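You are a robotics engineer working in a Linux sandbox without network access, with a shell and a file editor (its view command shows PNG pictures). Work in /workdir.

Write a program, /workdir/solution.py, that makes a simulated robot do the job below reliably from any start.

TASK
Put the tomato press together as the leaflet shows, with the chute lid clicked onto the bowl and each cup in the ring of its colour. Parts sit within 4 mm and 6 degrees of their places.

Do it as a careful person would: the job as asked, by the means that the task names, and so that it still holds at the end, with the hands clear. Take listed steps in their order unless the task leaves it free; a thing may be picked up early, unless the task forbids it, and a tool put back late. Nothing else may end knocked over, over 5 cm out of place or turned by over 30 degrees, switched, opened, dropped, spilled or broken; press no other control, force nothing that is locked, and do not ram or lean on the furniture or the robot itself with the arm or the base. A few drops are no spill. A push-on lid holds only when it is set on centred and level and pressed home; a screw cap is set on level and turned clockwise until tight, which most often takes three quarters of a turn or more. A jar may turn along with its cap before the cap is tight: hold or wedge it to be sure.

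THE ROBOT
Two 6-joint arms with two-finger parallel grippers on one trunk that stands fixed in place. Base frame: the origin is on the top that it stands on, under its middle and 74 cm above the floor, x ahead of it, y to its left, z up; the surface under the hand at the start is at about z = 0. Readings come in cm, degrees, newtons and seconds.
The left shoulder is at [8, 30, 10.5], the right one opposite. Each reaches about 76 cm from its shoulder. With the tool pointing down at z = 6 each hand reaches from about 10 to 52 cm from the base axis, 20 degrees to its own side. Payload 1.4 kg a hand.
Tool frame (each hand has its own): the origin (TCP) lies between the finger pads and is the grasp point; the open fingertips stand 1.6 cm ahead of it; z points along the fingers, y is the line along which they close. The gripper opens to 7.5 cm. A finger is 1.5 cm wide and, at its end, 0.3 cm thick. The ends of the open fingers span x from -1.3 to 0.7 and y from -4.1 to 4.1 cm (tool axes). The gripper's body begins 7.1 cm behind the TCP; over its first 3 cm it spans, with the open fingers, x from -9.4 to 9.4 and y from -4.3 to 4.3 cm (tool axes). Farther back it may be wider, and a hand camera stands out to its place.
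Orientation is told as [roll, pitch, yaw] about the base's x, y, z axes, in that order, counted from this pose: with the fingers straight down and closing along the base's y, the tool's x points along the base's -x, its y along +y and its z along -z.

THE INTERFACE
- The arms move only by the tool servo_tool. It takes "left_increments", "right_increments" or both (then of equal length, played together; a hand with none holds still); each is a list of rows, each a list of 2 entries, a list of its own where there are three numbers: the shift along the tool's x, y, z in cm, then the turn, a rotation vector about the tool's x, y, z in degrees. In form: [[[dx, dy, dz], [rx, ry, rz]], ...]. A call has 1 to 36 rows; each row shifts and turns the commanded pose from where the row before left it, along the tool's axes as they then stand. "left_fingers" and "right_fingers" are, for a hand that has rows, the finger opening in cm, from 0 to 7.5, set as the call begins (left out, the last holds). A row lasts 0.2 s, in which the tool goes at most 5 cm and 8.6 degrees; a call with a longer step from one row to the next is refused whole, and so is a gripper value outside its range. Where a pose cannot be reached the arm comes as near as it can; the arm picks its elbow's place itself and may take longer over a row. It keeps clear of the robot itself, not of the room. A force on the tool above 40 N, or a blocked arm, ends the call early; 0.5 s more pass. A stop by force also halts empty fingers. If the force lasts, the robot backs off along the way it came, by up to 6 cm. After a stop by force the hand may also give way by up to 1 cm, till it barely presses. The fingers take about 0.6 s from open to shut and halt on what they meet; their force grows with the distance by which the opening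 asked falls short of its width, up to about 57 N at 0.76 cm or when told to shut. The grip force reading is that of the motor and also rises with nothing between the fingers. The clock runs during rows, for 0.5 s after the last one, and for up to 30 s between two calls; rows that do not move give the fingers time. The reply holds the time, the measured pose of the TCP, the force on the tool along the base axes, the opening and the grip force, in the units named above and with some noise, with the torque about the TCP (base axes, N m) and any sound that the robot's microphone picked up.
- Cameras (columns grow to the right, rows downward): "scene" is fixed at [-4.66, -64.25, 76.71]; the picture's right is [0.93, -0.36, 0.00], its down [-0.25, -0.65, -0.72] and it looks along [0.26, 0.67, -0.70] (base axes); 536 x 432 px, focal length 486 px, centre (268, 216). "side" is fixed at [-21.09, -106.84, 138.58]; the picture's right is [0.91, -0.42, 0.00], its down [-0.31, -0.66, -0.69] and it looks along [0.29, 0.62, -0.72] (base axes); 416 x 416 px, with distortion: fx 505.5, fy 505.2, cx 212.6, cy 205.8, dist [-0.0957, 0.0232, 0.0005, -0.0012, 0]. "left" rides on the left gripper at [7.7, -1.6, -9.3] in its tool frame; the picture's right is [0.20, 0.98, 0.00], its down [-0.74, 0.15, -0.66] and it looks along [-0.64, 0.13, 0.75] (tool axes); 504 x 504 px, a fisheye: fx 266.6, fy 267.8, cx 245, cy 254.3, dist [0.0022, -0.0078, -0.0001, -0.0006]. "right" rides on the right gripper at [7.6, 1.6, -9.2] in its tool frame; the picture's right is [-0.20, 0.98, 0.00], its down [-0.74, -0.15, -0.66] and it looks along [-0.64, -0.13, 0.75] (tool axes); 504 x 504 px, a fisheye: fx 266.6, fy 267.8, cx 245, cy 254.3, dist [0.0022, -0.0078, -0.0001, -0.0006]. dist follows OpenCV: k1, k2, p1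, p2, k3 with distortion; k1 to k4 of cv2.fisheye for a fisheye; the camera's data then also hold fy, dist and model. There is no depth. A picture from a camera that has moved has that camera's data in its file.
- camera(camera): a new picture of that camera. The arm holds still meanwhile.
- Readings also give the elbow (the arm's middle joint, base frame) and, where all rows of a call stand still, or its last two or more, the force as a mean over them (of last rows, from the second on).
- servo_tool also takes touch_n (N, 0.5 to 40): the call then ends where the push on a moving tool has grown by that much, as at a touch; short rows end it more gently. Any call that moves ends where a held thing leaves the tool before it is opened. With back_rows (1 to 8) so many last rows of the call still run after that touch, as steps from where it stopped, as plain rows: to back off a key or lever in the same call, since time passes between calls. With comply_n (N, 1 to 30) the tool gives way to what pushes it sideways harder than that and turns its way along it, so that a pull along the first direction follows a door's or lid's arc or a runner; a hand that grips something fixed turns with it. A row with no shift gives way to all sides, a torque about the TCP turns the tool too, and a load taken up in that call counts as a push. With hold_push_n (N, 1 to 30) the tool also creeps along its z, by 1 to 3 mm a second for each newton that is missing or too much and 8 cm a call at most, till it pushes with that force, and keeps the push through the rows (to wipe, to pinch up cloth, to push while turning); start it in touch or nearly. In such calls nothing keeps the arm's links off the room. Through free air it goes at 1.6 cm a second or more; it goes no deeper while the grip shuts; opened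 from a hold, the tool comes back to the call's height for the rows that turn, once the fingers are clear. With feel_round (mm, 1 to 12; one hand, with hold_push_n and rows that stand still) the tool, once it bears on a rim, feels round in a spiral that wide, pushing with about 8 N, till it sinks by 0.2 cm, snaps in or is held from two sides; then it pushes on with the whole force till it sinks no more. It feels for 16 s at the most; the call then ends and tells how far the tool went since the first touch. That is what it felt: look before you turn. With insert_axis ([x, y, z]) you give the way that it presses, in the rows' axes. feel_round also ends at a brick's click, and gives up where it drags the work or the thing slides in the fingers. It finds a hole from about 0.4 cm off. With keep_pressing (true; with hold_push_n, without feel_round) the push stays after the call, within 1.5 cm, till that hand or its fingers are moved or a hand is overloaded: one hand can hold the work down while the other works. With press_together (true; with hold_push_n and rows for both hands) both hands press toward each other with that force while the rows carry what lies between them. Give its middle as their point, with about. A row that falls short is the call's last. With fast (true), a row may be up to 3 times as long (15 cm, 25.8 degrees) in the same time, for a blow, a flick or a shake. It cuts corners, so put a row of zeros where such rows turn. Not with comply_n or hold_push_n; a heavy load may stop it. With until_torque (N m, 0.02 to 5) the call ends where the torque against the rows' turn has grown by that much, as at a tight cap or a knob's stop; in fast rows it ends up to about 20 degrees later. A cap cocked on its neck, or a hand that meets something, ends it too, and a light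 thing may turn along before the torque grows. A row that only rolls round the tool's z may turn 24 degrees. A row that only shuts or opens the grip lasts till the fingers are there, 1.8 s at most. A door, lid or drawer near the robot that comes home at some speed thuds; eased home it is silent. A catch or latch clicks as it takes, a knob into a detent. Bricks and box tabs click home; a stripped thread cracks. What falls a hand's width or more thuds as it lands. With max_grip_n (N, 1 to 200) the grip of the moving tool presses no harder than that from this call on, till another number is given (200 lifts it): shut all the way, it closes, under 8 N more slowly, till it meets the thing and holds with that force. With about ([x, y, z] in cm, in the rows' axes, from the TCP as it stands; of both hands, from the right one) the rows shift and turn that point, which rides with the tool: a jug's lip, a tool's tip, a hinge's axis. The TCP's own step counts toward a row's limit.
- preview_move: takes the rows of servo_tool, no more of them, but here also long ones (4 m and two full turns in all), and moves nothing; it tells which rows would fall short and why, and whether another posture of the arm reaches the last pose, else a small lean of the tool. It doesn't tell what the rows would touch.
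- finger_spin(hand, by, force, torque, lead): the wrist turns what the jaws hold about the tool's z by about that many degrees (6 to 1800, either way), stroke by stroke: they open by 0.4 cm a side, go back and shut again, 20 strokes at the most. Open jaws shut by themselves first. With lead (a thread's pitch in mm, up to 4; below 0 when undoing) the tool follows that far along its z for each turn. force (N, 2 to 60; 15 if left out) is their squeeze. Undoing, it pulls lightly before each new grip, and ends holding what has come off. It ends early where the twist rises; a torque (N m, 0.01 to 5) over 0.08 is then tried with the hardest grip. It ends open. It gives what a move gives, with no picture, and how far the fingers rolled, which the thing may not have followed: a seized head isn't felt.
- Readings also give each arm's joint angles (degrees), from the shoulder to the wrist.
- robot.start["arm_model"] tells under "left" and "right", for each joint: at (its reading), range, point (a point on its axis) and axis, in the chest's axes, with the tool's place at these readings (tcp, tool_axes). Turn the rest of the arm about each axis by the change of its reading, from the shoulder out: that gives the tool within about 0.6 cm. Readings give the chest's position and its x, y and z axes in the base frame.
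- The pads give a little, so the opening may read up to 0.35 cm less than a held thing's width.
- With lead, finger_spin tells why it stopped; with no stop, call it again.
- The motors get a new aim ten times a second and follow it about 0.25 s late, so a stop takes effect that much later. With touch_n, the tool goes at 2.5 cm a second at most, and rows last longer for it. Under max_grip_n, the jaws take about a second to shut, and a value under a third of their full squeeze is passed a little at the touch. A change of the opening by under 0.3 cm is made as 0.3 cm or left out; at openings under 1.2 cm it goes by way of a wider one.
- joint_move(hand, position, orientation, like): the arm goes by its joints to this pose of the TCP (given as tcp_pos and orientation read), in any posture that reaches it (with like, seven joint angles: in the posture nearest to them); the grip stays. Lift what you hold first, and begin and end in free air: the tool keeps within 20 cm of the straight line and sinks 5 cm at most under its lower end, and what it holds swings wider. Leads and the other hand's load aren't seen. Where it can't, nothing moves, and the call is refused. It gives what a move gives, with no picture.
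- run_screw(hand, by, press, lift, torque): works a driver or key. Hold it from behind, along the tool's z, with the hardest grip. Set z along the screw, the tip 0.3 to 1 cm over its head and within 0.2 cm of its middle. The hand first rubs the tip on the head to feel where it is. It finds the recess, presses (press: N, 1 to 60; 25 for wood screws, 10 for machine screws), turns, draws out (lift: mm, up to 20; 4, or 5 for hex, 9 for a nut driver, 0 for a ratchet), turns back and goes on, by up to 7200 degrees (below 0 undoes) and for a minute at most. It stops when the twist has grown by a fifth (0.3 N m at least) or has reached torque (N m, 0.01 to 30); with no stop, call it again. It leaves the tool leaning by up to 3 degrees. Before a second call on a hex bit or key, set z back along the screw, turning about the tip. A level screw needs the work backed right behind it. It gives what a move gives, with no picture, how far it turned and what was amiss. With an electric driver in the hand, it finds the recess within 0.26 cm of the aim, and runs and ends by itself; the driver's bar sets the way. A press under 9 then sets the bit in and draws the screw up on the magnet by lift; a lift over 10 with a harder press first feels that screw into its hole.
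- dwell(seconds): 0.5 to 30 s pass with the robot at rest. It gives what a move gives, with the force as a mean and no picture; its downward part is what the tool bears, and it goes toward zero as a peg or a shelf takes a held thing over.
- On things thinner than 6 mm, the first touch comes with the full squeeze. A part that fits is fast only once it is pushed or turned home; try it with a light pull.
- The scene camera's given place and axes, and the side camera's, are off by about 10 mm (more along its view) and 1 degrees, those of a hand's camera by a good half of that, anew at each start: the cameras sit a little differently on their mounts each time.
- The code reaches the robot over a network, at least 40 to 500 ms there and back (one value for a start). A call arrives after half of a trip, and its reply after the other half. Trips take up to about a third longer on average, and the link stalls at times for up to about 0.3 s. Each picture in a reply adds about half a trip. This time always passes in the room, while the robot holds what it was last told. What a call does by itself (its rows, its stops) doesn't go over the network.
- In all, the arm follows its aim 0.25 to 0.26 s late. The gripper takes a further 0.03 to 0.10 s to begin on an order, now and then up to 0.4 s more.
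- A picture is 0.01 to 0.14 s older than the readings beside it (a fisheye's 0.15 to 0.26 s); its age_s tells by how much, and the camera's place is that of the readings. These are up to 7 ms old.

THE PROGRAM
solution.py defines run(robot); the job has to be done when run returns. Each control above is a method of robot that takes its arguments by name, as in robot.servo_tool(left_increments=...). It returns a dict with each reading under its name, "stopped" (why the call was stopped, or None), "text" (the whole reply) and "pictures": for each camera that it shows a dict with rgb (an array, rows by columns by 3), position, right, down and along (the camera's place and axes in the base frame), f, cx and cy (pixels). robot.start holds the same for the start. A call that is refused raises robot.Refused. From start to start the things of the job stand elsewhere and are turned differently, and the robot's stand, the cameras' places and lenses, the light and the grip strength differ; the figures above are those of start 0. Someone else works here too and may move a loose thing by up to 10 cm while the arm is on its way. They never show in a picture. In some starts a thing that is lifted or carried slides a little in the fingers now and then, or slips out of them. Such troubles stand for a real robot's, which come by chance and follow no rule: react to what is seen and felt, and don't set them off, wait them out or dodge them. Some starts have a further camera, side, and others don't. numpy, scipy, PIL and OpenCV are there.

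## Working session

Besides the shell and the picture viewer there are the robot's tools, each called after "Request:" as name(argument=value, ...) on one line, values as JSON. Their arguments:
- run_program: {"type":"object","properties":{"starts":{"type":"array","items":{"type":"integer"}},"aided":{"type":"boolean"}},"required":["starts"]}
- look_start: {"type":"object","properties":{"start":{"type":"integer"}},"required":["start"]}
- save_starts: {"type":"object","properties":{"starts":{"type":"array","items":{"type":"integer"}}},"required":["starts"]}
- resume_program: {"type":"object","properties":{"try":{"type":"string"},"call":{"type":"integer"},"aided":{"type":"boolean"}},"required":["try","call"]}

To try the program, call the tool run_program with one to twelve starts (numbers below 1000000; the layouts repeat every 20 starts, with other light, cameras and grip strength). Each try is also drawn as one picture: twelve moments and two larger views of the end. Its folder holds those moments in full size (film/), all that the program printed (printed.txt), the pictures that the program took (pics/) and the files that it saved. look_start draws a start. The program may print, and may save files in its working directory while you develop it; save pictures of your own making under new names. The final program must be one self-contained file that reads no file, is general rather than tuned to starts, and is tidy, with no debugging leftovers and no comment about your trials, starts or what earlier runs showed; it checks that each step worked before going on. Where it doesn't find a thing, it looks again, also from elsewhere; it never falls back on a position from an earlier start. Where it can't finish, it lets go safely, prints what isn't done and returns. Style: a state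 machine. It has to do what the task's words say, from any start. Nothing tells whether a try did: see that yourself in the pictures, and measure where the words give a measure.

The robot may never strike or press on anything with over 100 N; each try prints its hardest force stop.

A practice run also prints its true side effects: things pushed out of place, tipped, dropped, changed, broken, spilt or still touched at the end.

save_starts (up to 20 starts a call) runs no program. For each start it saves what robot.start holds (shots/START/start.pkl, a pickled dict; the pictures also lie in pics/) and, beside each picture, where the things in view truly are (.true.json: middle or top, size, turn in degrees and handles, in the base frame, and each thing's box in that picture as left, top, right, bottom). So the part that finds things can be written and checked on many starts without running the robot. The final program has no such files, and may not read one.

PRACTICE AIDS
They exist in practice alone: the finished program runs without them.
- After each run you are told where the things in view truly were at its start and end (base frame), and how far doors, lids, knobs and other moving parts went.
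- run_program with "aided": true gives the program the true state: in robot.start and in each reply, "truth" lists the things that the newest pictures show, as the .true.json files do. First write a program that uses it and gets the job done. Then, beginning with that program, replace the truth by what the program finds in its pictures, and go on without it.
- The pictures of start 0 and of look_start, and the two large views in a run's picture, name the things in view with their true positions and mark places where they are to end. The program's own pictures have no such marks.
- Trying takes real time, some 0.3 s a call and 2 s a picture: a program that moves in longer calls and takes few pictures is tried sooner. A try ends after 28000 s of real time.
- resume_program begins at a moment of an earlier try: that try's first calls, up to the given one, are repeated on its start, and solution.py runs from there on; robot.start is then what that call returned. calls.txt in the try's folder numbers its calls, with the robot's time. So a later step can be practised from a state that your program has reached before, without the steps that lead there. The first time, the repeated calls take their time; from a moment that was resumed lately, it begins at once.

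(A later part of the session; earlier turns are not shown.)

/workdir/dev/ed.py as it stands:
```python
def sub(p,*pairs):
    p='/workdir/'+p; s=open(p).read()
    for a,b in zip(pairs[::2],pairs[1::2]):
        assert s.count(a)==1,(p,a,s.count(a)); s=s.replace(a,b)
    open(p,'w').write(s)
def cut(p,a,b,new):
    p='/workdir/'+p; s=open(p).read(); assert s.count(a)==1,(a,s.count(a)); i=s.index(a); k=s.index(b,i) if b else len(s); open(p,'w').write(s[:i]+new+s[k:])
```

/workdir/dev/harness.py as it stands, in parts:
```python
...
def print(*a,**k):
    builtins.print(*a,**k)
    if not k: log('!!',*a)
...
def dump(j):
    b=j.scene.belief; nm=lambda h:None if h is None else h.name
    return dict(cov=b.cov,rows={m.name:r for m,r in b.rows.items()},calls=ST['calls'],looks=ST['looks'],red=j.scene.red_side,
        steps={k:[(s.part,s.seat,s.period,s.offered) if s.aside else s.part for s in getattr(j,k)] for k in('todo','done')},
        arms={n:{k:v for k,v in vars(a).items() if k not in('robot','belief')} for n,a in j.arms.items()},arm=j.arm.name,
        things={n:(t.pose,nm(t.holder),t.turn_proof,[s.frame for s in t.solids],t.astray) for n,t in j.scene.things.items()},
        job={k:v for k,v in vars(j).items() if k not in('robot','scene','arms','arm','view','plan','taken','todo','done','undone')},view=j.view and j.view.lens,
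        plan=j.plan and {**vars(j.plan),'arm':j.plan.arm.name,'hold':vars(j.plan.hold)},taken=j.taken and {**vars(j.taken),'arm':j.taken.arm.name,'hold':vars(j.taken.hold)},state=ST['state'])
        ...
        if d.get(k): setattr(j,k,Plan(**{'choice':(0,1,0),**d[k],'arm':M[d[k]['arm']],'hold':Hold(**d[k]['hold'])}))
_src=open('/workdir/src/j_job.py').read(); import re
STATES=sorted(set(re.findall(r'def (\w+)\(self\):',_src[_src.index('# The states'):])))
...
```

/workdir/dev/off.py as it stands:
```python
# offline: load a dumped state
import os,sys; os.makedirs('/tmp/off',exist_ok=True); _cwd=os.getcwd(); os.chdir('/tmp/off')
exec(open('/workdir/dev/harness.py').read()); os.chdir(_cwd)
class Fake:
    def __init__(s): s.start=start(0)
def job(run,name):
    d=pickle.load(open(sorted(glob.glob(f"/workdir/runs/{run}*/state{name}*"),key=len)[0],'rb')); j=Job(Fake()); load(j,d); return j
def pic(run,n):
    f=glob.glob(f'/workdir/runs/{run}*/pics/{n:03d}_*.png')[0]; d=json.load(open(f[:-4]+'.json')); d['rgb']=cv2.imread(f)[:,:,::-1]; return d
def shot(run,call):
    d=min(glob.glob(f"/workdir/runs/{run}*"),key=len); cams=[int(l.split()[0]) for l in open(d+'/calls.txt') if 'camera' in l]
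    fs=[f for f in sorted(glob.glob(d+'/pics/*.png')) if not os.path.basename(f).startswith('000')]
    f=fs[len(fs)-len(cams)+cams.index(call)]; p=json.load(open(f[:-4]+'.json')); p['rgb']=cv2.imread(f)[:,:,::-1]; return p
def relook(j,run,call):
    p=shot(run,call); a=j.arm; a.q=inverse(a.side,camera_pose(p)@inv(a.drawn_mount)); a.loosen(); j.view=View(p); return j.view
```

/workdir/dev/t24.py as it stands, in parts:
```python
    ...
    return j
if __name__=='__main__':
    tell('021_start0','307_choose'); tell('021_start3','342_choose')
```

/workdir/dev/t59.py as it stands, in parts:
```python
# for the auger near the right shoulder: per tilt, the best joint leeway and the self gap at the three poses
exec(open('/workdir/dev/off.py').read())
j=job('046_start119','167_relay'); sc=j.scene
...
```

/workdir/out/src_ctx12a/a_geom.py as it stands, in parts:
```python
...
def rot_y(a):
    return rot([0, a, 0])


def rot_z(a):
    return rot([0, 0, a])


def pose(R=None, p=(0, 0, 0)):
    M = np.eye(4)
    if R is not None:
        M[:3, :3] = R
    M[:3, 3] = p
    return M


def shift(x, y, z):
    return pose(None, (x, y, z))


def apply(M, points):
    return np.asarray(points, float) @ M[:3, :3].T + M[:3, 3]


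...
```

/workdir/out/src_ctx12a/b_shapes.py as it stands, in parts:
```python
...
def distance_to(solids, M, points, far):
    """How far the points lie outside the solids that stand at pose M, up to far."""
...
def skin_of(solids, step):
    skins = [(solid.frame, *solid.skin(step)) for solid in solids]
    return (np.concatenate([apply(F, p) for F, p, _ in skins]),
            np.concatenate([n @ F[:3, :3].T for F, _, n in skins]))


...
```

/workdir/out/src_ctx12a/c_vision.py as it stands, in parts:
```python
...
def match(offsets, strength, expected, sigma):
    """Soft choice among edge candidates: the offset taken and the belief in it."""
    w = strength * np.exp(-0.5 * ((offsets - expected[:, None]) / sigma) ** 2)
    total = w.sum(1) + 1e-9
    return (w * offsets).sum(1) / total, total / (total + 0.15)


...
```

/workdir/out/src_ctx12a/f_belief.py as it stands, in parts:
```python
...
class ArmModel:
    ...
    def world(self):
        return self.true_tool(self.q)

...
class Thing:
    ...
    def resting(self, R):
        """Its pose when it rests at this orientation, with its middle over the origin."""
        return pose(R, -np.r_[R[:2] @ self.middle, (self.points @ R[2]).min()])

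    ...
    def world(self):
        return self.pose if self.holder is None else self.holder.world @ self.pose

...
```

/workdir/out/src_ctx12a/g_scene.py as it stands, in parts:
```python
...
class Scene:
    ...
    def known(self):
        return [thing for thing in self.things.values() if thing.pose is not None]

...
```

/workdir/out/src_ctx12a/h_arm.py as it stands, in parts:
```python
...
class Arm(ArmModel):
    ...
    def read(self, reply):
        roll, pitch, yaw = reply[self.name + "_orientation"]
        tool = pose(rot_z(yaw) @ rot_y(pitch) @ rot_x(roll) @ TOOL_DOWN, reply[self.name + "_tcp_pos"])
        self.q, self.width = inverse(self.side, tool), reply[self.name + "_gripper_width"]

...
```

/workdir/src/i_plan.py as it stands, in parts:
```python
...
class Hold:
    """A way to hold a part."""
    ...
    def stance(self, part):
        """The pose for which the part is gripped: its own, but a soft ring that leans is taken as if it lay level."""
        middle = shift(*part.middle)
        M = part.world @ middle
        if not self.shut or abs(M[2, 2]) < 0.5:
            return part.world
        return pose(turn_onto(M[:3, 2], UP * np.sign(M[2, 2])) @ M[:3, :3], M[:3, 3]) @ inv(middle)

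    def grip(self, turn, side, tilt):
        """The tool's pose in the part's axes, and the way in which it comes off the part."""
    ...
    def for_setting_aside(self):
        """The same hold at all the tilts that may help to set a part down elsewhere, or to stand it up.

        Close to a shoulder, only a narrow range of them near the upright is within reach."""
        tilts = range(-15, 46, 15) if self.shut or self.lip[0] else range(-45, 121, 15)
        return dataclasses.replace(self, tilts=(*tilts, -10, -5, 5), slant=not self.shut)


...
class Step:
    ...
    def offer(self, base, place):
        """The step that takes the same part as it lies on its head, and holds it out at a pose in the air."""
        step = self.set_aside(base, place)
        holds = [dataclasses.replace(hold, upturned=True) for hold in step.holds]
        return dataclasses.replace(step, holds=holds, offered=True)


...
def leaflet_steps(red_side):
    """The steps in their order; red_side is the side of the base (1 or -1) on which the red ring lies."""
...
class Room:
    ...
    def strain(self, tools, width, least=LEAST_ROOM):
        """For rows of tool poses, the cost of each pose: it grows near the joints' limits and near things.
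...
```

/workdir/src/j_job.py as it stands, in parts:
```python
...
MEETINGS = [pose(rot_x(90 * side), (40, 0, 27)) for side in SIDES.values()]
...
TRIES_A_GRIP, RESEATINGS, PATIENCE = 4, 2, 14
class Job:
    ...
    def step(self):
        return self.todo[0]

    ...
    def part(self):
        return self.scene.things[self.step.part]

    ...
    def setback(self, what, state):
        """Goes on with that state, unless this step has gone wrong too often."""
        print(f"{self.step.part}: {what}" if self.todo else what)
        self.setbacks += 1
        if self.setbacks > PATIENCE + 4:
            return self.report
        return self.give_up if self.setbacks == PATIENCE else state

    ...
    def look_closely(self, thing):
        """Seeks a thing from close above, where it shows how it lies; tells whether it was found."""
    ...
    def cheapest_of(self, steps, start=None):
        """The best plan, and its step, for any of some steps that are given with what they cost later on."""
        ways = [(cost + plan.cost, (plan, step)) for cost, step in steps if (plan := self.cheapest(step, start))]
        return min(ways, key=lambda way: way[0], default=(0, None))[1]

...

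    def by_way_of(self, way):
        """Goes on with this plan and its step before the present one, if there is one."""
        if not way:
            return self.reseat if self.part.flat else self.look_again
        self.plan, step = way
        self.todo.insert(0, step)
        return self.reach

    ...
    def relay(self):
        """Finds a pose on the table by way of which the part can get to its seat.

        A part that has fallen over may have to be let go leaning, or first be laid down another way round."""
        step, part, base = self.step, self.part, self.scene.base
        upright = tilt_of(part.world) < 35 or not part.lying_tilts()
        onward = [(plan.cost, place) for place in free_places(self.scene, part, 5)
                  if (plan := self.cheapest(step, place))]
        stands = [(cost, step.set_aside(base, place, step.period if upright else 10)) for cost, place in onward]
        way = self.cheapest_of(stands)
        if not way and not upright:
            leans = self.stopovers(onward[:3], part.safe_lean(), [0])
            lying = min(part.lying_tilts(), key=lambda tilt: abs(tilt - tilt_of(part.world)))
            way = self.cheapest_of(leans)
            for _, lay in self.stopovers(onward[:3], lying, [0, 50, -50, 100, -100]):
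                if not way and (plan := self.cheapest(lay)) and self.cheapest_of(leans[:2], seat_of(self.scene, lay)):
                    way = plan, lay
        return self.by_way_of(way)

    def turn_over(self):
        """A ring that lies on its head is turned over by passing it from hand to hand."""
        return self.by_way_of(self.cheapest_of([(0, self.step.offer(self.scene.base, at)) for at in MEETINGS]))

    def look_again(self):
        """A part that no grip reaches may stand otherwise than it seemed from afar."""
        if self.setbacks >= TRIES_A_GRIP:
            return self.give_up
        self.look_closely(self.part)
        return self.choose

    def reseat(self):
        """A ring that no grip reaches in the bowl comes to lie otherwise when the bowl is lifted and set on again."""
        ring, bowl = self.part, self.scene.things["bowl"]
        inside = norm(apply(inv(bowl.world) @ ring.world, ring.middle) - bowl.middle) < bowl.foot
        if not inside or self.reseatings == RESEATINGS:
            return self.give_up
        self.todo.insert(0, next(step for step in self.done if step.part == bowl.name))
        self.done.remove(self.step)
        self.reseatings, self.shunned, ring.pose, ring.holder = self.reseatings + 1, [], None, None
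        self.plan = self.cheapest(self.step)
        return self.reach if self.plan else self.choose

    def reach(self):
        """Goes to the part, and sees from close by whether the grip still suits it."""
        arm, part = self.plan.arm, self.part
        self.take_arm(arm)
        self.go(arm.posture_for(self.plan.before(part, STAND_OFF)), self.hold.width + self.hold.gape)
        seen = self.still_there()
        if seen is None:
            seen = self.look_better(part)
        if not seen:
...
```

View /workdir/out/a.png

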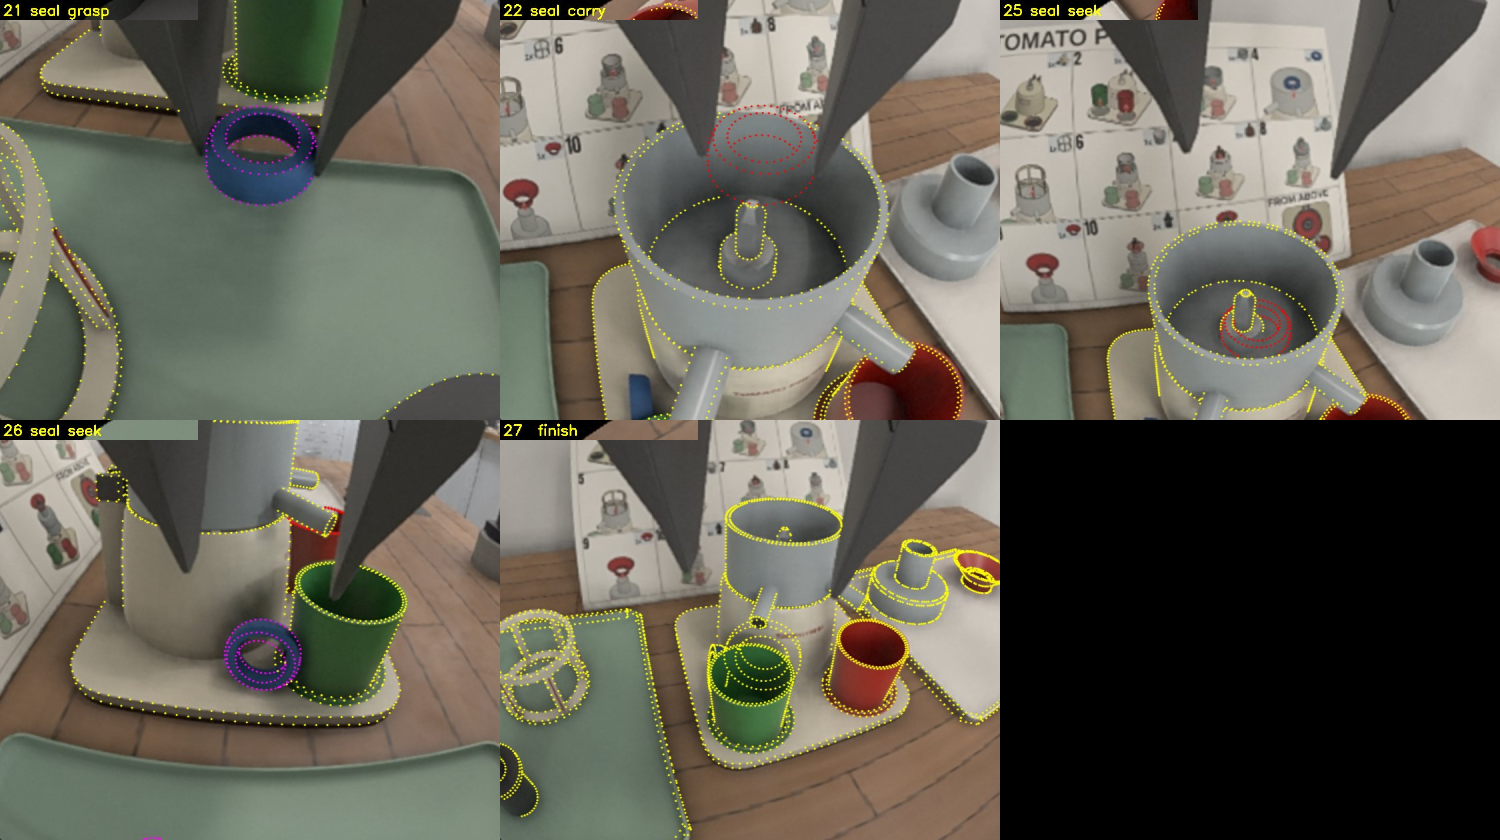

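```bash
cd /workdir; python - <<'E'
import glob,re,os
for d in sorted(glob.glob('runs/*')):
    if not os.path.exists(d+'/log.txt') or int(d[5:8])<14: continue
    L=open(d+'/log.txt').read().split('\n')
    if any('DROP' in l or 'drop!' in l for l in L): tag='forced'
    else: tag=''
    ev=[i for i,l in enumerate(L) if re.match(r"!! seal: it (left the fingers|isn't in the fingers)",l)]
    if not ev: continue
    finds=[l.split('True')[-1].strip() for l in L[ev[0]:] if l.startswith("    find seal") and ' tilt ' in l]
    end=[l for l in L if l.startswith('!! The press') or l.startswith('!! Not put')]
    print(d[5:],tag,len(ev),finds[:1],finds[-1:],(end[0][3:32] if end else '-'))
E
cat dev/drop2.py dev/drop3.py
```

```text
015_start18  1 [] [] The press is put together.
015_start19  1 [] [] The press is put together.
015_start9  1 [] [] The press is put together.
019_start19  1 ['28.40 25.36 0.27 tilt 0'] ['28.40 25.36 0.27 tilt 0'] The press is put together.
019_start9  1 [] [] The press is put together.
020_start9  1 [] [] -
021_start0 forced 1 ['23.87 27.71 0.29 tilt 0'] ['23.87 27.71 0.29 tilt 0'] Not put in place: pusher.
021_start12 forced 1 [] [] Not put in place: seal, cage,
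021_start16 forced 1 ['39.30 -9.43 0.24 tilt 0'] ['39.30 -9.43 0.24 tilt 0'] The press is put together.
021_start3 forced 1 ['23.20 30.34 0.47 tilt 15'] ['23.20 30.34 0.47 tilt 15'] Not put in place: pusher.
021_start9 forced 1 ['26.96 25.78 0.23 tilt 0'] ['26.96 25.78 0.23 tilt 0'] The press is put together.
022_start28  1 ['19.16 41.71 0.24 tilt 0'] ['19.16 41.71 0.24 tilt 0'] The press is put together.
022_start36  1 ['41.45 -14.21 0.42 tilt 0'] ['41.45 -14.21 0.42 tilt 0'] The press is put together.
023_start10 forced 1 ['28.84 -11.49 0.65 tilt 11'] ['28.84 -11.49 0.65 tilt 11'] Not put in place: auger, lid,
023_start14 forced 1 ['25.70 -0.75 0.37 tilt 0'] ['25.70 -0.75 0.37 tilt 0'] The press is put together.
023_start5 forced 1 ['22.86 34.30 0.35 tilt 0'] ['22.86 34.30 0.35 tilt 0'] Not put in place: pusher.
023_start8 forced 1 ['21.15 37.28 0.22 tilt 0'] ['21.15 37.28 0.22 tilt 0'] The press is put together.
024_start39  1 ['30.43 24.29 0.34 tilt 14'] ['30.43 24.29 0.34 tilt 14'] The press is put together.
024_start40  13 ['29.77 20.07 0.92 tilt 25'] ['29.61 20.05 1.15 tilt 19'] Not put in place: seal, cage,
024_start43  2 ['44.87 3.01 0.25 tilt 17'] ['44.87 3.01 0.25 tilt 17'] The press is put together.
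025_start0 forced 1 [] [] Not put in place: seal, cage,
025_start1 forced 5 ['26.27 19.94 0.91 tilt 1'] ['23.53 24.26 0.26 tilt 0'] -
025_start10 forced 3 ['27.46 -12.27 0.62 tilt 15'] ['38.01 -19.77 1.27 tilt 5'] Not put in place: seal, cage,
025_start11 forced 1 ['30.11 17.11 0.43 tilt 0'] ['30.11 17.11 0.43 tilt 0'] Not put in place: seal, cage,
025_start2 forced 3 ['30.51 16.34 0.20 tilt 0'] ['31.95 13.88 0.50 tilt 13'] -
025_start3 forced 14 ['23.41 6.80 0.74 tilt 7'] ['16.60 1.97 0.69 tilt 0'] Not put in place: seal, cage,
025_start4 forced 3 ['32.89 22.21 0.46 tilt 0'] ['26.38 37.99 0.27 tilt 0'] -
025_start5 forced 2 ['39.46 -2.79 0.91 tilt 17'] ['39.46 -2.79 0.91 tilt 17'] Not put in place: seal, cage,
025_start6 forced 1 [] [] Not put in place: seal, cage,
025_start7 forced 4 ['30.71 33.16 0.20 tilt 0'] ['30.96 31.03 0.28 tilt 0'] -
025_start8 forced 3 ['21.91 37.20 0.26 tilt 0'] ['23.73 37.31 0.22 tilt 0'] -
025_start9 forced 5 ['28.60 24.50 0.28 tilt 0'] ['28.23 25.95 0.33 tilt 0'] Not put in place: seal, cage,
027_start10 forced 2 ['42.02 -15.72 -0.53 tilt 39'] ['31.43 -41.73 0.86 tilt 32'] -
027_start11 forced 4 ['29.89 31.83 0.14 tilt 2'] ['30.75 16.32 2.39 tilt 179'] -
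027_start12 forced 4 ['24.89 39.72 0.22 tilt 0'] ['28.39 36.93 0.13 tilt 1'] -
027_start13 forced 4 ['22.97 24.81 1.36 tilt 26'] ['22.75 25.82 0.88 tilt 16'] -
027_start14 forced 3 ['31.04 0.62 -0.18 tilt 4'] ['32.10 21.52 1.18 tilt 178'] -
027_start15 forced 2 ['25.94 34.09 1.05 tilt 18'] ['29.59 31.83 0.57 tilt 18'] -
027_start16 forced 3 ['40.09 -17.05 1.27 tilt 171'] ['39.12 -3.41 0.21 tilt 1'] -
027_start17 forced 2 ['33.56 24.55 1.19 tilt 0'] ['33.04 25.96 0.96 tilt 30'] -
027_start18 forced 4 ['25.27 37.31 0.21 tilt 1'] ['26.22 37.16 0.32 tilt 0'] -
027_start19 forced 3 ['31.49 22.88 0.97 tilt 32'] ['28.53 24.74 0.77 tilt 13'] -
027_start8 forced 4 ['28.17 31.13 1.03 tilt 18'] ['31.42 -5.63 0.02 tilt 1'] -
027_start9 forced 2 ['30.30 21.73 1.63 tilt 140'] ['29.17 -4.66 1.91 tilt 144'] Not put in place: seal, cage,
028_start14  1 ['34.63 -52.52 0.15 tilt 1'] ['34.63 -52.52 0.15 tilt 1'] -
029_start9  1 ['27.88 -8.18 0.13 tilt 19'] ['27.46 -7.31 0.65 tilt 13'] -
032_start104 forced 1 ['24.13 23.46 0.97 tilt 20'] ['24.07 23.27 0.88 tilt 24'] -
033_start61 forced 1 ['32.91 8.98 12.49 tilt 130'] ['32.91 8.98 12.49 tilt 130'] Not put in place: seal, cage,
033_start62 forced 3 ['37.25 -2.61 11.75 tilt 34'] ['24.85 -30.51 0.24 tilt 1'] -
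033_start63 forced 1 [] [] -
033_start65 forced 1 ['36.03 13.50 13.39 tilt 59'] ['36.11 13.65 13.38 tilt 59'] Not put in place: seal, cage,
036_start65  1 [] [] -
042_start79  2 ['29.33 25.21 0.29 tilt 1'] ['29.54 25.31 0.32 tilt 1'] -
042_start80  1 ['23.51 28.35 0.27 tilt 1'] ['23.67 28.42 0.20 tilt 0'] The press is put together.
044_start93  2 ['22.95 29.98 0.25 tilt 0'] ['24.26 27.35 0.33 tilt 1'] The press is put together.
046_start119  1 ['30.36 24.97 -0.09 tilt 1'] ['30.10 25.01 0.14 tilt 1'] The press is put together.
047_start159  1 [] [] The press is put together.
047_start97  1 ['34.71 19.68 2.81 tilt 81'] ['34.58 20.68 3.56 tilt 101'] Not put in place: seal, cage,
# dev: lets the seal go somewhere in its carry, several times
RNG=np.random.default_rng(int(abs(time.time()*1000))%10**6)
_fol=Arm.follow
def follow(s,postures,*a,**k):
    if ST.get('drop') and ST['state']=='carry':
        h=ST.pop('drop'); P=np.array(postures); n=min(max(int(h*len(P)),2),len(P)-5)
        _fol(s,P[:n]); _fol(s,P[n:n+3],fingers=6.0); log('DROPPED at row',n,'of',len(P),f2(forward(s.side,P[n])[:3,3]))
        return _fol(s,P[n+3:],fingers=4.0)
    return _fol(s,postures,*a,**k)
Arm.follow=follow
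_grasp=Job.grasp; ST['left']=CFG.get('times',3)
def grasp(j):
    r=_grasp(j)
    if r.__name__=='carry' and j.step.part=='seal' and not j.step.aside and ST['left']:
        ST['drop']=RNG.uniform(*CFG.get('span',(.1,.6))); ST['left']-=1; j.setbacks=0
    return r
Job.grasp=grasp
# dev: lets the seal go over the bowl, at some distance from its axis
RNG=np.random.default_rng(int(abs(time.time()*1000))%10**6)
ST['left']=CFG.get('times',1)
_enter=Job.enter
def enter(j):
    if j.step.part=='seal' and not j.step.aside and ST['left']:
        ST['left']-=1; j.setbacks=0; arm=j.arm
        r=RNG.uniform(*CFG.get('near',(1.2,3.2))); a=RNG.uniform(0,360); here=arm.world
        arm.glide(shift(*rot_z(a)[:,0]*r)@here); arm.set_fingers(6.0); log('DROPPED at',round(r,1),round(a)); arm.set_fingers(4.0); arm.glide(here)
    return _enter(j)
Job.enter=enter
```

```bash
cd /workdir; export OMP_NUM_THREADS=1 OPENBLAS_NUM_THREADS=1; cat src/d_parts.py; grep -n "def seal_shape" -A8 src/b_shapes.py; grep -n "^FINGER" -A3 src/*.py; grep -n "class Thing" -A75 src/f_belief.py
```

```text
# ---------------------------------------------------------------- the things of the job
# Each has its origin in the middle of its foot. The base has its own on the shaft's axis, y toward the posts.

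RING = np.array([5.77, -9.43, 1.26])
TRAYS = ("green tray", "white tray")
CAGE_WALL = Lathe([(4.58, 0), (4.97, 0), (4.97, 6.38), (4.58, 6.38)])


def base_shape():
    housing = [(0, 1.26), (6.49, 1.26), (5.92, 8.86), (5.55, 9.9), (1.38, 9.9), (1.38, 11.5), (1.18, 11.72),
               (0.63, 11.72), (0.63, 14.34), (0.27, 15.0), (0, 15.0)]
    solids = [Lathe(housing, soft=(2, 5, 6)),
              prism([(x, y - 3.0) for x, y in rounded(10.55, 11.05, 3.14, 4)], (0.45, 1.26))]
    for s in (-1, 1):
        solids += [disc(r, pose(None, RING * [s, 1, 1])) for r in (3.9, 3.49, 3.23)]
        solids.append(box((0.74 * s, 1.69 * s), (5.93, 7.59), (9.92, 11.68)))
    return solids + [box((-1.7, 1.7), (5.5, 7.6), (1.26, 9.9), drawn=False)]


def cup_shape():
    return [Lathe([(0, 0), (2.88, 0), (3.03, 0.15), (3.36, 7.0), (3.16, 7.0), (2.86, 0.33), (0, 0.33)], soft=(1, 2))]


def bowl_shape():
    wall = [(1.46, 0), (5.27, 0), (5.5, 0.23), (5.5, 6.2), (5.15, 6.2), (5.15, 0.5), (1.46, 0.5)]
    spouts = [Lathe([(0, 0), (0.66, 0), (0.66, 3.73), (0, 3.73)],
                    pose(rot_z(a)) @ pose(rot_y(100.3), (5.4, 0, 1.75)), soft=(1,)) for a in (-122, -58)]
    return [Lathe(wall, soft=(1, 2)), *spouts, box((-0.55, 0.55), (5.45, 7.2), (0.2, 1.5))]


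def seal_shape():
    return [Lathe([(1.55, 0), (2.22, 0), (2.2, 0.8), (1.99, 1.15), (1.45, 1.15), (1.45, 0.3)], soft=(2, 5))]


def cage_shape():
    rings = [Lathe([(4.58, 5.56), (4.97, 5.56), (4.97, 6.38), (4.58, 6.38)]),
             Lathe([(3.97, 0), (5.07, 0), (5.07, 0.47), (3.97, 0.47)])]
    return rings + [box((4.56, 4.89), (-0.38, 0.38), (0.47, 5.56), pose(rot_z(a))) for a in range(0, 360, 60)]


def sieve_shape():
    return [Lathe([(2.47, 0), (3.08, 0), (3.08, 0.42), (3.41, 0.42), (4.38, 6.65), (4.43, 6.65), (4.43, 7.6),
                   (4.01, 7.6), (4.01, 6.65), (3.08, 0.43), (2.47, 0.43)], soft=(4, 5))]


def auger_shape():
    core = [(0, 0), (2.55, 0), (2.55, 2.89), (1.68, 4.62), (0.76, 4.99), (0.76, 7.27), (0.63, 7.4), (0, 7.4)]
    flights = [Rib(helix([(2.57, 0.46), (2.57, 3.16), (2.01, 4.22)], a, a + 468), 0.285) for a in (0, 180)]
    return [Lathe(core, soft=(2, 5)), *flights]


def lid_shape():
    return [Lathe([(5.53, 0), (5.8, 0), (5.78, 3.03), (5.46, 3.45), (2.43, 3.45), (2.43, 8.5), (2.03, 8.5),
                   (2.03, 3.1), (5.53, 2.8)], hard=(2, 3))]


def funnel_shape():
    return [Lathe([(2.55, 0), (2.85, 0), (2.85, 1.33), (5.38, 3.6), (4.98, 3.6), (2.81, 1.58), (2.12, 1.58),
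                   (2.12, 1.28), (2.55, 1.28)])]


def pusher_shape():
    return [Lathe([(0, 0), (1.62, 0), (1.92, 0.3), (1.92, 4.59), (2.53, 4.59), (2.53, 4.99), (1.28, 4.99),
                   (1.28, 7.66), (1.04, 7.9), (0, 7.9)], soft=(1, 2, 7, 8))]


def tray_shape():
    outer, inner = rounded(15.5, 15.0, 1.6, 1), rounded(15.05, 14.55, 1.3, 1)
    rim = [prism([outer[k - 1], outer[k], inner[k], inner[k - 1]], (0.2, 1.2)) for k in range(len(outer))]
    return rim + [box((-14.6, 14.6), (-14.1, 14.1), (0, 0.3), drawn=False)]


@functools.lru_cache(64)
def finger_shape(width):
    """The gripper in tool axes at this opening; only the fingers' long edges and tips are drawn."""
    solids = [box((-9, 0.1), (-4.6, 4.6), (-20, -6.3), drawn=False)]
    for s in (-1, 1):
        tip, kink, knee = ([(x, s * (width / 2 + y), z) for x in xs for y in ys] for xs, ys, z in FINGER)
        for piece in (Hull(tip + kink), Hull(kink + knee)):
            piece.keep_edges((np.abs(piece.tangents[:, 2]) > 0.1) | (piece.points[:, 2] > 1))
            solids.append(piece)
        solids.append(box((-6, 0.7), (s * (width / 2 + 0.2), s * (width / 2 + 2.3)), (-7.5, -4.86), drawn=False))
    return solids


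FINGER = (((0.48, -0.74), (0, 0.25), 1.6), ((0.65, -3.12), (0.07, 0.64), -1.25), ((0.7, -6.0), (0.23, 2.09), -4.85))
src/d_parts.py:86:FINGER = (((0.48, -0.74), (0, 0.25), 1.6), ((0.65, -3.12), (0.07, 0.64), -1.25), ((0.7, -6.0), (0.23, 2.09), -4.85))
119:class Thing:
120-    """A thing of the job. Its pose is told in the axes of its holder: the table (None), the base or an arm.
121-
122-    order is the number of turns about its axis that leave it looking the same, or 0 if it is round.
123-    bulk is what the arms keep clear of. It is astray while the pictures show that it isn't at its pose."""
124-
125-    def __init__(self, name, solids, colour, order=0):
126-        self.name, self.shape, self.solids, self.colour, self.order = name, solids, solids, colour, order
127-        self.pose, self.holder, self.astray = None, None, False
128-        self.bulk = [s for s in solids if s.drawn or name not in TRAYS] + [CAGE_WALL] * (name == "cage")
129-        self.points, self.normals = skin_of(solids, 1.2)
130-        self.radius = np.hypot(*self.points[:, :2].T).max()
131-        self.height = self.points[:, 2].max()
132-        self.foot = np.abs(self.points[:, :2]).max(0).min()
133-        self.middle = (self.points.min(0) + self.points.max(0)) / 2
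134-        self.small = self.radius < 12
135-        self.flat = bool(self.small and self.height < 2)
136-        self.body = [s for s in solids if isinstance(s, Lathe) and not s.frame[:3, 3].any()]
137-        self.features = [s for s in solids if s not in self.body and self.small]
138-        self.turn_proof = 0
139-        self.stands_at = 0.3 if self.small else 0
140-        self.floor = FIT_FLOOR * (100 if self.height < 2 and not self.small else 1)
141-
142-    def correct(self, change):
143-        if self.pose is not None:
144-            self.pose = nudge(self.pose, change)
145-
146-    def squash(self, direction):
147-        """A soft ring now shows narrower along a direction in its axes, and longer across it."""
148-        turn = pose(rot_z(heading(direction)))
149-        self.solids = transformed(self.shape, turn @ SQUASHED @ turn.T)
150-
151-    def lying_tilts(self):
152-        """The tilts at which it can lie on its side."""
153-        points = skin_of([s for s in self.shape if s in self.body or isinstance(s, Rib)], 0.3)[0]
154-        profile = np.c_[np.hypot(*points[:, :2].T), points[:, 2]]
155-        hull = ConvexHull(profile.round(1))
156-        sides = zip(hull.equations, profile[hull.simplices])
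157-        return [heading((-z, r)) for (r, z, _), (a, b) in sides if r > 0.5 and norm(a - b) > 2]
158-
159-    def safe_lean(self):
160-        """A tilt from which it falls back onto its foot."""
161-        return min(0.6 * heading((self.middle[2], self.points[self.points[:, 2] < 0.1, 0].max())), 25)
162-
163-    def resting(self, R):
164-        """Its pose when it rests at this orientation, with its middle over the origin."""
165-        return pose(R, -np.r_[R[:2] @ self.middle, (self.points @ R[2]).min()])
166-
167-    def stood_up(self):
168-        """The pose in which it would stand on the table, right under its present place."""
169-        world = self.world
170-        return pose(turn_onto(world[:3, 2], UP) @ world[:3, :3], (*world[:2, 3], self.stands_at))
171-
172-    def about_middle(self, spread, R):
173-        """A covariance told about its middle in level axes, as that of a nudge when it has orientation R."""
174-        J = carried(pose(R.T, self.middle), np.eye(4))
175-        return J @ spread @ J.T
176-
177-    @property
178-    def world(self):
179-        return self.pose if self.holder is None else self.holder.world @ self.pose
180-
181-    def terms(self, M):
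182-        """How the errors of this thing and of its holder move a pose M that rides with it."""
183-        return [(self, carried(self.world, M))] + ([] if self.holder is None else self.holder.terms(M))
```

```bash
cd /workdir; export OMP_NUM_THREADS=1 OPENBLAS_NUM_THREADS=1; nproc; cat > dev/t60.py <<'E'
# which holds can take a ring that has come to rest about the base
exec(open('/workdir/dev/off.py').read())
from multiprocessing import Pool
j=job('047_start97','105_relay'); sc=j.scene; part=j.part; real=part.pose.copy()
others=[t for t in sc.known() if t is not part]
P=skin_of(part.shape,0.35)[0]
def clear(M): 
    p=apply(M,P); return min(p[:,2].min(),min(distance_to(t.bulk,t.world,p,3).min() for t in others))
def side_gap(M):
    p=apply(M,P); p=p[p[:,2]>p[:,2].min()+0.25]
    return min(distance_to(t.bulk,t.world,p,3).min() for t in others)
rng=np.random.default_rng(1)
def sample(kind):
    while True:
        xy=sc.base.world[:2,3]+rng.uniform([-16,-15],[6,15]); tilt={'edge':90,'flat':0,'head':180,'lean':rng.uniform(15,75),'leanhead':rng.uniform(105,165)}[kind]
        R=rot_z(rng.uniform(0,360))@rot_y(tilt)
        for z in (0.03,1.29):
            M=shift(*xy,z)@part.resting(R); c=clear(M)
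            if c<0.0: continue
            if z>1 and clear(shift(0,0,-.2)@M)>0: continue
            p=apply(M,P)
            if 'lean' in kind:
                hi=p[p[:,2]>p[:,2].max()-1.2]
                if min(distance_to(t.bulk,t.world,hi,3).min() for t in others)>0.15: continue
            elif kind=='edge':
                if side_gap(M)>0.3: continue
            elif z<1 or side_gap(M)>1.0: continue
            return M
S={s.part:s for s in leaflet_steps(1)}['seal']
base=[h.for_setting_aside() for h in S.holds]+list(S.spares)
up=lambda hs:[dataclasses.replace(h,upturned=True) for h in hs]
coin=[Hold((2.22,0.575),0.7,1.15,1.4,(-30,0,30),lean=90,slant=True,askew=a) for a in (-20,0,20)]
steep=[Hold((1.83,1.15),0.6,0.7,1.4,(60,72),slant=True,askew=a) for a in (0,20)]
across=[Hold((0,1.15),0.87,4.44,1.1,(60,75,90),shut=4.0,slant=True)]
SETS={'now':base,'up':up(base),'coin':coin,'steep':steep+up(steep),'across':across+up(across)}
def takes(holds,M):
    part.pose=M; best=np.inf
    for arm in j.arms.values():
        room=j.room(arm)
        for hold in holds:
            for tilt,side in itertools.product(hold.tilts,(-1,1) if hold.lip[0] else (1,)):
                grips,aways=(np.array(v) for v in zip(*(hold.grip(t,side,tilt) for t in TURNS)))
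                backs=np.array([[shift(*a*d) for d in (0,hold.depth,hold.depth+STAND_OFF)] for a in aways])
                tools=hold.stance(part)@backs@grips[:,None]
                take=room.strain(tools,hold.width+hold.gape).max(1)
                skew=np.abs(tools[:,0,:3,1]@part.world[:3,2])*bool(hold.shut)
                take+=np.where(skew<0.25,0,np.inf)
                if np.isfinite(take.min()): return True
    return False
def work(a):
    kind,M=a; return kind,{n:takes(h,M) for n,h in SETS.items()}
if __name__=='__main__':
    true=shift(33.8,21.5,3.5)@pose(real[:3,:3])@shift(*-part.middle)
    print('est middle',apply(real,part.middle).round(2),'axis',real[:3,2].round(2))
    jobs=[('est',real),('true',true)]+[(k,sample(k)) for k in ('edge','flat','head','lean','leanhead') for _ in range(24)]
    pickle.dump(jobs,open('/workdir/out/ring_poses.pkl','wb'))
    res=Pool(8).map(work,jobs,1)
    pickle.dump(res,open('/workdir/out/ring_res.pkl','wb'))
    for k in ('est','true','edge','flat','head','lean','leanhead'):
        R=[r for kk,r in res if kk==k]; cum=np.zeros(len(R),bool); s=f'{k:9s}n{len(R)}'
        for n in SETS:
            v=np.array([r[n] for r in R]); cum|=v; s+=f'  {n} {v.sum()}/{cum.sum()}'
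        print(s)
E
time python dev/t60.py
```

```text
1
est middle [34.52 20.11  3.45] axis [-0.1  -0.98 -0.18]
Still running in the background as job /tmp/bash_jobs.1000/21e61e70bb4e (pid 15344).
```

```bash
cat /tmp/bash_jobs.1000/21e61e70bb4e/stdout /tmp/bash_jobs.1000/21e61e70bb4e/stderr; python -c "import os;print(os.cpu_count(),len(os.sched_getaffinity(0)))"; cat /sys/fs/cgroup/cpu.max 2>/dev/null
```

```text
1
est middle [34.52 20.11  3.45] axis [-0.1  -0.98 -0.18]
est      n1  now 0/0  up 1/1  coin 0/1  steep 1/1  across 0/1
true     n1  now 0/0  up 1/1  coin 0/1  steep 1/1  across 0/1
edge     n24  now 11/11  up 7/17  coin 18/20  steep 15/20  across 7/20
flat     n24  now 24/24  up 0/24  coin 7/24  steep 0/24  across 0/24
head     n24  now 0/0  up 24/24  coin 3/24  steep 0/24  across 0/24
lean     n24  now 24/24  up 0/24  coin 7/24  steep 16/24  across 2/24
leanhead n24  now 0/0  up 20/20  coin 12/22  steep 9/22  across 1/22

real	13m14.062s
user	20m17.349s
sys	0m0.897s
2 2
```

```bash
cd /workdir/dev; export OMP_NUM_THREADS=1 OPENBLAS_NUM_THREADS=1; cat > ed1.py <<'E'
from ed import *
sub('src/j_job.py',
'''    def by_way_of(self, way):
        """Goes on with this plan and its step before the present one, if there is one."""
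        if not way:
            return self.reseat if self.part.flat else self.look_again
''','''    def by_way_of(self, way, otherwise):
        """Goes on with this plan and its step before the present one, or else with the other state."""
        if not way:
            return otherwise
''',
'''        return self.by_way_of(way)

''','''        return self.by_way_of(way, self.turn_over if part.flat else self.look_again)

''',
'''        """A ring that lies on its head is turned over by passing it from hand to hand."""
        return self.by_way_of(self.cheapest_of([(0, self.step.offer(self.scene.base, at)) for at in MEETINGS]))

    def look_again(self):
        """A part that no grip reaches may stand otherwise than it seemed from afar."""
        if self.setbacks >= TRIES_A_GRIP:
            return self.give_up
        self.look_closely(self.part)
        return self.choose

''','''        """A ring that can only be taken from its foot is turned over by passing it from hand to hand."""
        offers = [(0, self.step.offer(self.scene.base, at)) for at in MEETINGS]
        return self.by_way_of(self.cheapest_of(offers), self.reseat)

''',
'''        if not inside or self.reseatings == RESEATINGS:
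            return self.give_up
''','''        if not inside or self.reseatings == RESEATINGS:
            return self.look_again
''',
'''        return self.reach if self.plan else self.choose

''','''        return self.reach if self.plan else self.choose

    def look_again(self):
        """A part that no grip reaches may stand otherwise than it seemed."""
        if self.setbacks > TRIES_A_GRIP:
            return self.give_up
        self.look_closely(self.part)
        return self.setback("it has been looked at anew", self.choose)

''')
E
python ed1.py; cd ..; ls runs/047_start97/state10*; echo '{"resume":"/workdir/runs/047_start97/state105_choose.pkl","until":"cage"}' > dev/cfg.json; grep -E "^10[3-7] " runs/047_start97/calls.txt | cut -c1-100
```

```text
runs/047_start97/state101_seek.pkl
runs/047_start97/state105_choose.pkl
runs/047_start97/state105_finish.pkl
runs/047_start97/state105_give_up.pkl
runs/047_start97/state105_relay.pkl
runs/047_start97/state105_reseat.pkl
runs/047_start97/state107_report.pkl
103 299.2 s camera
104 316.0 s servo_tool
105 316.2 s camera
106 352.3 s servo_tool
107 352.5 s camera
```

Request:
resume_program(try="047_start97", call=105)

```text
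start 97: the program ran to its end; ended at 640 s after 86 calls; force stops 0; side effects: none; picture: runs/048_start97/film.png
truly, at the start (base frame, cm): tomato press base middle [35.4, 13.9, 7.5], turned -89.0 degrees; green skin cup middle [26.0, -4.6, 3.9], turned 27.0 degrees; red sauce cup middle [26.5, -22.7, 3.9], turned 179.0 degrees; press bowl middle [37.9, 52.4, 3.5], turned -84.0 degrees; shaft seal middle [28.6, 30.3, 1.0], turned -107.0 degrees; wiper cage middle [39.4, 35.4, 3.6], turned -86.0 degrees; sieve basket middle [20.8, 53.7, 4.2], turned -26.0 degrees; press auger middle [17.5, -20.9, 3.7], turned -87.0 degrees; feed funnel middle [41.2, -24.2, 2.2], turned -137.0 degrees; tomato pusher middle [23.2, 41.2, 4.4], turned -86.0 degrees; chute lid middle [41.9, -7.8, 4.7], turned -86.0 degrees; white drying tray middle [35.6, -15.6, 0.6], turned -86.0 degrees; green drying tray middle [31.9, 43.3, 0.6], turned -86.0 degrees; press leaflet middle [60.6, 16.1, 13.3], turned -87.0 degrees
truly, at the end (base frame, cm): tomato press base middle [35.4, 13.9, 7.5], turned -89.0 degrees; green skin cup middle [28.8, 19.7, 4.0], turned 42.0 degrees; red sauce cup middle [29.2, 8.1, 4.0], turned 170.0 degrees; press bowl middle [38.0, 14.0, 13.1], turned -90.0 degrees; shaft seal middle [38.4, 14.0, 11.1], turned -66.0 degrees; wiper cage middle [36.5, 39.9, 3.6], turned -85.0 degrees; sieve basket middle [20.8, 53.7, 4.2], turned -26.0 degrees; press auger middle [17.5, -20.9, 3.7], turned -87.0 degrees; feed funnel middle [41.2, -24.2, 2.2], turned -137.0 degrees; tomato pusher middle [23.2, 41.2, 4.4], turned -86.0 degrees; chute lid middle [41.9, -7.8, 4.7], turned -86.0 degrees; press leaflet middle [60.6, 16.1, 13.3], turned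 -87.0 degrees; green drying tray middle [31.9, 43.3, 0.6], turned -86.0 degrees; white drying tray middle [35.6, -15.6, 0.6], turned -86.0 degrees
seal: no grip takes it from where it is to its seat
seal: no grip takes it from where it is to its seat
seal: it left the fingers over its seat
seal: it isn't plainly seen on its seat
```

```bash
cd /workdir; grep -vE "^    move|^    fingers" runs/048_start97/log.txt | cut -c1-170 | head -120
```

```text
choose #105 seal 1s
!! seal: no grip takes it from where it is to its seat
relay #105 seal 1s
turn_over #105 seal 30s
reach #105 seal aside 38s
  look27#107 l True seal 0.84/89 d0.13 a0.4; green cup 0.85/133 d0.29 a0.6; red cup 0.79/81 d0.19 a0.6; base 0.82/242 d0.16 a0.2; bowl 0.73/148 d0.07 a0.2; cage 0.81/223 
  plan left tilt 151 drop 0.0 cost 8.9
grasp #107 seal aside 71s
  look28#109 l True seal 0.81/85 d0.16 a0.2; green cup 0.84/139 d0.10 a0.3; red cup 0.81/87 d0.09 a0.3; base 0.82/246 d0.13 a0.2; bowl 0.69/132 d0.05 a0.2; cage 0.75/142 
  look29#114 l True seal 0.80/68 d0.97 a24.4; green cup 0.83/137 d0.16 a0.4; red cup 0.81/96 d0.12 a0.2; base 0.75/257 d0.06 a0.1; bowl 0.72/138 d0.10 a0.1; cage 0.76/111
     inhand 0.07 0.04 0.90 -4.67 -23.51 0.09 | off seat -5.29 -21.59 -20.63 tilt 12.4 yaw -95.0
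carry #114 seal aside 93s
  look30#117 l True seal 0.74/79 d0.13 a0.4
     inhand 0.12 0.12 0.96 -5.04 -23.39 0.01 | off seat -0.40 2.38 0.25 tilt 0.7 yaw -29.5
  plan left tilt 165 drop 0.0 cost 8.9
choose #117 seal aside 123s
!! seal: no grip takes it from where it is to its seat
relay #117 seal 124s
reach #117 seal aside 160s
  look31#120 r True seal 0.78/117 d0.28 a1.4; bowl 0.74/140 d0.39 a0.5
     off seat -9.62 9.94 28.79 tilt 90.3 yaw 89.1
  plan right tilt 5 drop 0.0 cost 7.5
grasp #120 seal aside 235s
  look32#122 r True seal 0.77/116 d0.10 a0.6; bowl 0.76/150 d0.09 a0.3
     off seat -9.58 9.91 28.73 tilt 90.7 yaw 89.6
    ## servo_tool {'left_fingers': 2.0999999999999996} stopped in row 1 (right hand): the held thing left the tool; the commanded pose is now the measured one
  look33#132 r True seal 0.70/106 d0.58 a1.6; bowl 0.80/130 d0.14 a0.6
     inhand 0.10 -0.00 -0.10 1.02 1.71 0.36 | off seat -9.64 9.73 30.44 tilt 92.3 yaw 91.5
carry #132 seal aside 296s
  look34#134 r True seal 0.75/106 d0.42 a0.6; base 0.76/46 d0.29 a0.3; funnel 0.82/38 d0.09 a0.0; lid 0.76/189 d0.17 a0.2; auger 0.69/28 d0.18 a0.2
     inhand 0.07 0.01 -0.17 0.82 1.43 0.31 | off seat 0.53 -0.46 2.56 tilt 1.0 yaw -9.9
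  plan right tilt 5 drop 0.0 cost 7.5
enter #134 seal aside 321s
  look35#136 r True seal 0.83/107 d0.35 a0.5; base 0.77/40 d0.02 a0.1; lid 0.77/191 d0.08 a0.2
     inhand 0.05 0.02 -0.21 0.72 1.08 0.22 | off seat 0.44 -0.44 1.02 tilt 0.7 yaw -10.0
lower #138 seal aside 338s
release #139 seal aside 341s
check #141 seal aside 346s
  look36#142 r True seal 0.90/116 d0.32 a0.3; base 0.82/61 d0.12 a0.1; funnel 0.90/23 d0.10 a0.0; lid 0.76/182 d0.12 a0.2; auger 0.76/20 d0.09 a0.1
tick_off #142 seal aside 349s
choose #142 seal 349s
  plan left tilt 14 drop 0.5 cost 10.3
reach #142 seal 351s
  look37#147 l True seal 0.85/110 d0.30 a0.2; base 0.83/48 d0.13 a0.2; funnel 0.72/82 d0.05 a0.1; lid 0.73/181 d0.09 a0.2; auger 0.62/123 d0.12 a0.2
  plan left tilt 14 drop 0.5 cost 10.5
grasp #147 seal 383s
  look38#149 l True seal 0.88/110 d0.22 a0.1; base 0.98/26 d0.13 a0.1; funnel 0.69/75 d0.06 a0.0; lid 0.79/160 d0.09 a0.1; auger 0.62/124 d0.05 a0.1
  look39#155 l True seal 0.64/106 d0.11 a2.3; base 0.99/34 d0.10 a0.0; funnel 0.72/60 d0.17 a0.2; lid 0.77/186 d0.08 a0.0; auger 0.63/123 d0.09 a0.2
     inhand -0.04 0.00 -0.19 -0.53 2.42 -0.99 | off seat 22.58 -10.13 -8.06 tilt 2.4 yaw -10.9
carry #155 seal 432s
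  look40#157 l False seal 0.19/104 d0.15 a0.5 MISS; green cup 0.81/46 d0.13 a0.1; red cup 0.68/80 d0.26 a0.2; base 0.81/161 d0.05 a0.2; bowl 0.67/275 d0.05 a0.1
     inhand -0.04 0.00 -0.19 -0.53 2.42 -0.99 | off seat -0.21 -0.07 6.99 tilt 0.3 yaw 30.5
  plan left tilt 14 drop 0.3 cost 10.5
lost #157 seal 448s
!! seal: it left the fingers over its seat
release #157 seal 448s
check #159 seal 452s
  look41#160 l False seal 0.28/53 d0.42 a0.5 MISS; green cup 0.67/44 d0.15 a0.1; red cup 0.69/80 d0.15 a0.1; base 0.80/151 d0.06 a0.2; bowl 0.71/278 d0.09 a0.2
     off seat 0.00 -0.00 0.00 tilt 0.0 yaw 30.5
  look42#162 l False seal 0.32/57 d0.38 a0.8 MISS; base 0.72/85 d0.06 a0.2; bowl 0.76/231 d0.06 a0.1
     off seat -0.00 0.00 0.00 tilt 0.0 yaw 30.5
!! seal: it isn't plainly seen on its seat
seek #162 seal 462s
    find seal {'fallen': True} False 
  look43#164 l False seal 0.34/59 d1.14 a7.7 MISS; green cup 0.54/16 d0.14 a0.1; base 0.77/113 d0.03 a0.0; bowl 0.73/242 d0.03 a0.1
    find seal {'fallen': True} True 29.35 -9.93 -0.40 tilt 4
  look44#168 r True seal 0.86/31 d0.65 a25.6; seal 0.89/105 d0.97 a3.0; red cup 0.66/17 d0.09 a0.1; base 0.83/135 d0.11 a0.0; bowl 0.73/40 d0.04 a0.2; lid 0.79/160 d0.04 
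    find seal {'fallen': True} True 29.21 -9.31 0.14 tilt 1
choose #168 seal 527s
  plan left tilt 14 drop 0.5 cost 10.9
reach #168 seal 530s
  look45#173 l True seal 0.90/108 d0.64 a30.7; seal 0.86/108 d0.34 a0.4; base 0.87/121 d0.21 a0.1; funnel 0.71/95 d0.15 a0.2; lid 0.71/89 d0.09 a0.1; auger 0.64/86 d0.12 
  plan left tilt 14 drop 0.5 cost 10.5
grasp #173 seal 583s
  look46#175 l True seal 0.88/108 d0.20 a0.2; base 0.88/107 d0.12 a0.0; funnel 0.73/83 d0.06 a0.1; lid 0.70/75 d0.11 a0.1; auger 0.69/60 d0.03 a0.0
  look47#181 l True seal 0.76/98 d0.41 a0.5; base 0.90/107 d0.09 a0.0; funnel 0.74/63 d0.12 a0.1; lid 0.74/80 d0.07 a0.0; auger 0.69/60 d0.09 a0.1
     inhand -0.17 -0.01 -0.05 -0.01 -0.91 0.07 | off seat 22.16 -10.27 -8.05 tilt 0.7 yaw -127.0
carry #181 seal 608s
  look48#183 l True seal 0.77/99 d0.16 a0.4; green cup 0.81/48 d0.16 a0.1; red cup 0.66/94 d0.21 a0.1; base 0.80/181 d0.06 a0.3; bowl 0.70/274 d0.04 a0.1
     inhand -0.19 -0.00 -0.07 0.03 -1.16 0.55 | off seat -0.18 0.05 7.03 tilt 0.2 yaw -109.7
  plan left tilt 14 drop 0.3 cost 10.5
enter #183 seal 635s
  look49#186 l True seal 0.81/69 d0.06 a0.4; green cup 0.91/52 d0.12 a0.1; red cup 0.74/90 d0.12 a0.3; base 0.75/179 d0.09 a0.0; bowl 0.71/239 d0.03 a0.3; lid 0.74/119 d0
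     inhand -0.15 -0.00 -0.04 0.16 -0.89 0.54 | off seat -0.16 -0.00 2.13 tilt 0.5 yaw -109.9
lower #187 seal 657s
release #188 seal 661s
check #190 seal 666s
  look50#191 l True seal 0.81/66 d0.12 a0.3; green cup 0.87/50 d0.10 a0.2; red cup 0.71/94 d0.11 a0.2; base 0.78/195 d0.06 a0.0; bowl 0.70/271 d0.04 a0.1; lid 0.73/121 d0
     off seat -0.03 0.05 -0.07 tilt 0.2 yaw -109.9
tick_off #191 seal 668s
choose #191 cage 668s
end 668s {'servo_tool': 478, 'nservo_tool': 62, 'rows': 695, 'camera': 45, 'ncamera': 24} cpu 147
```

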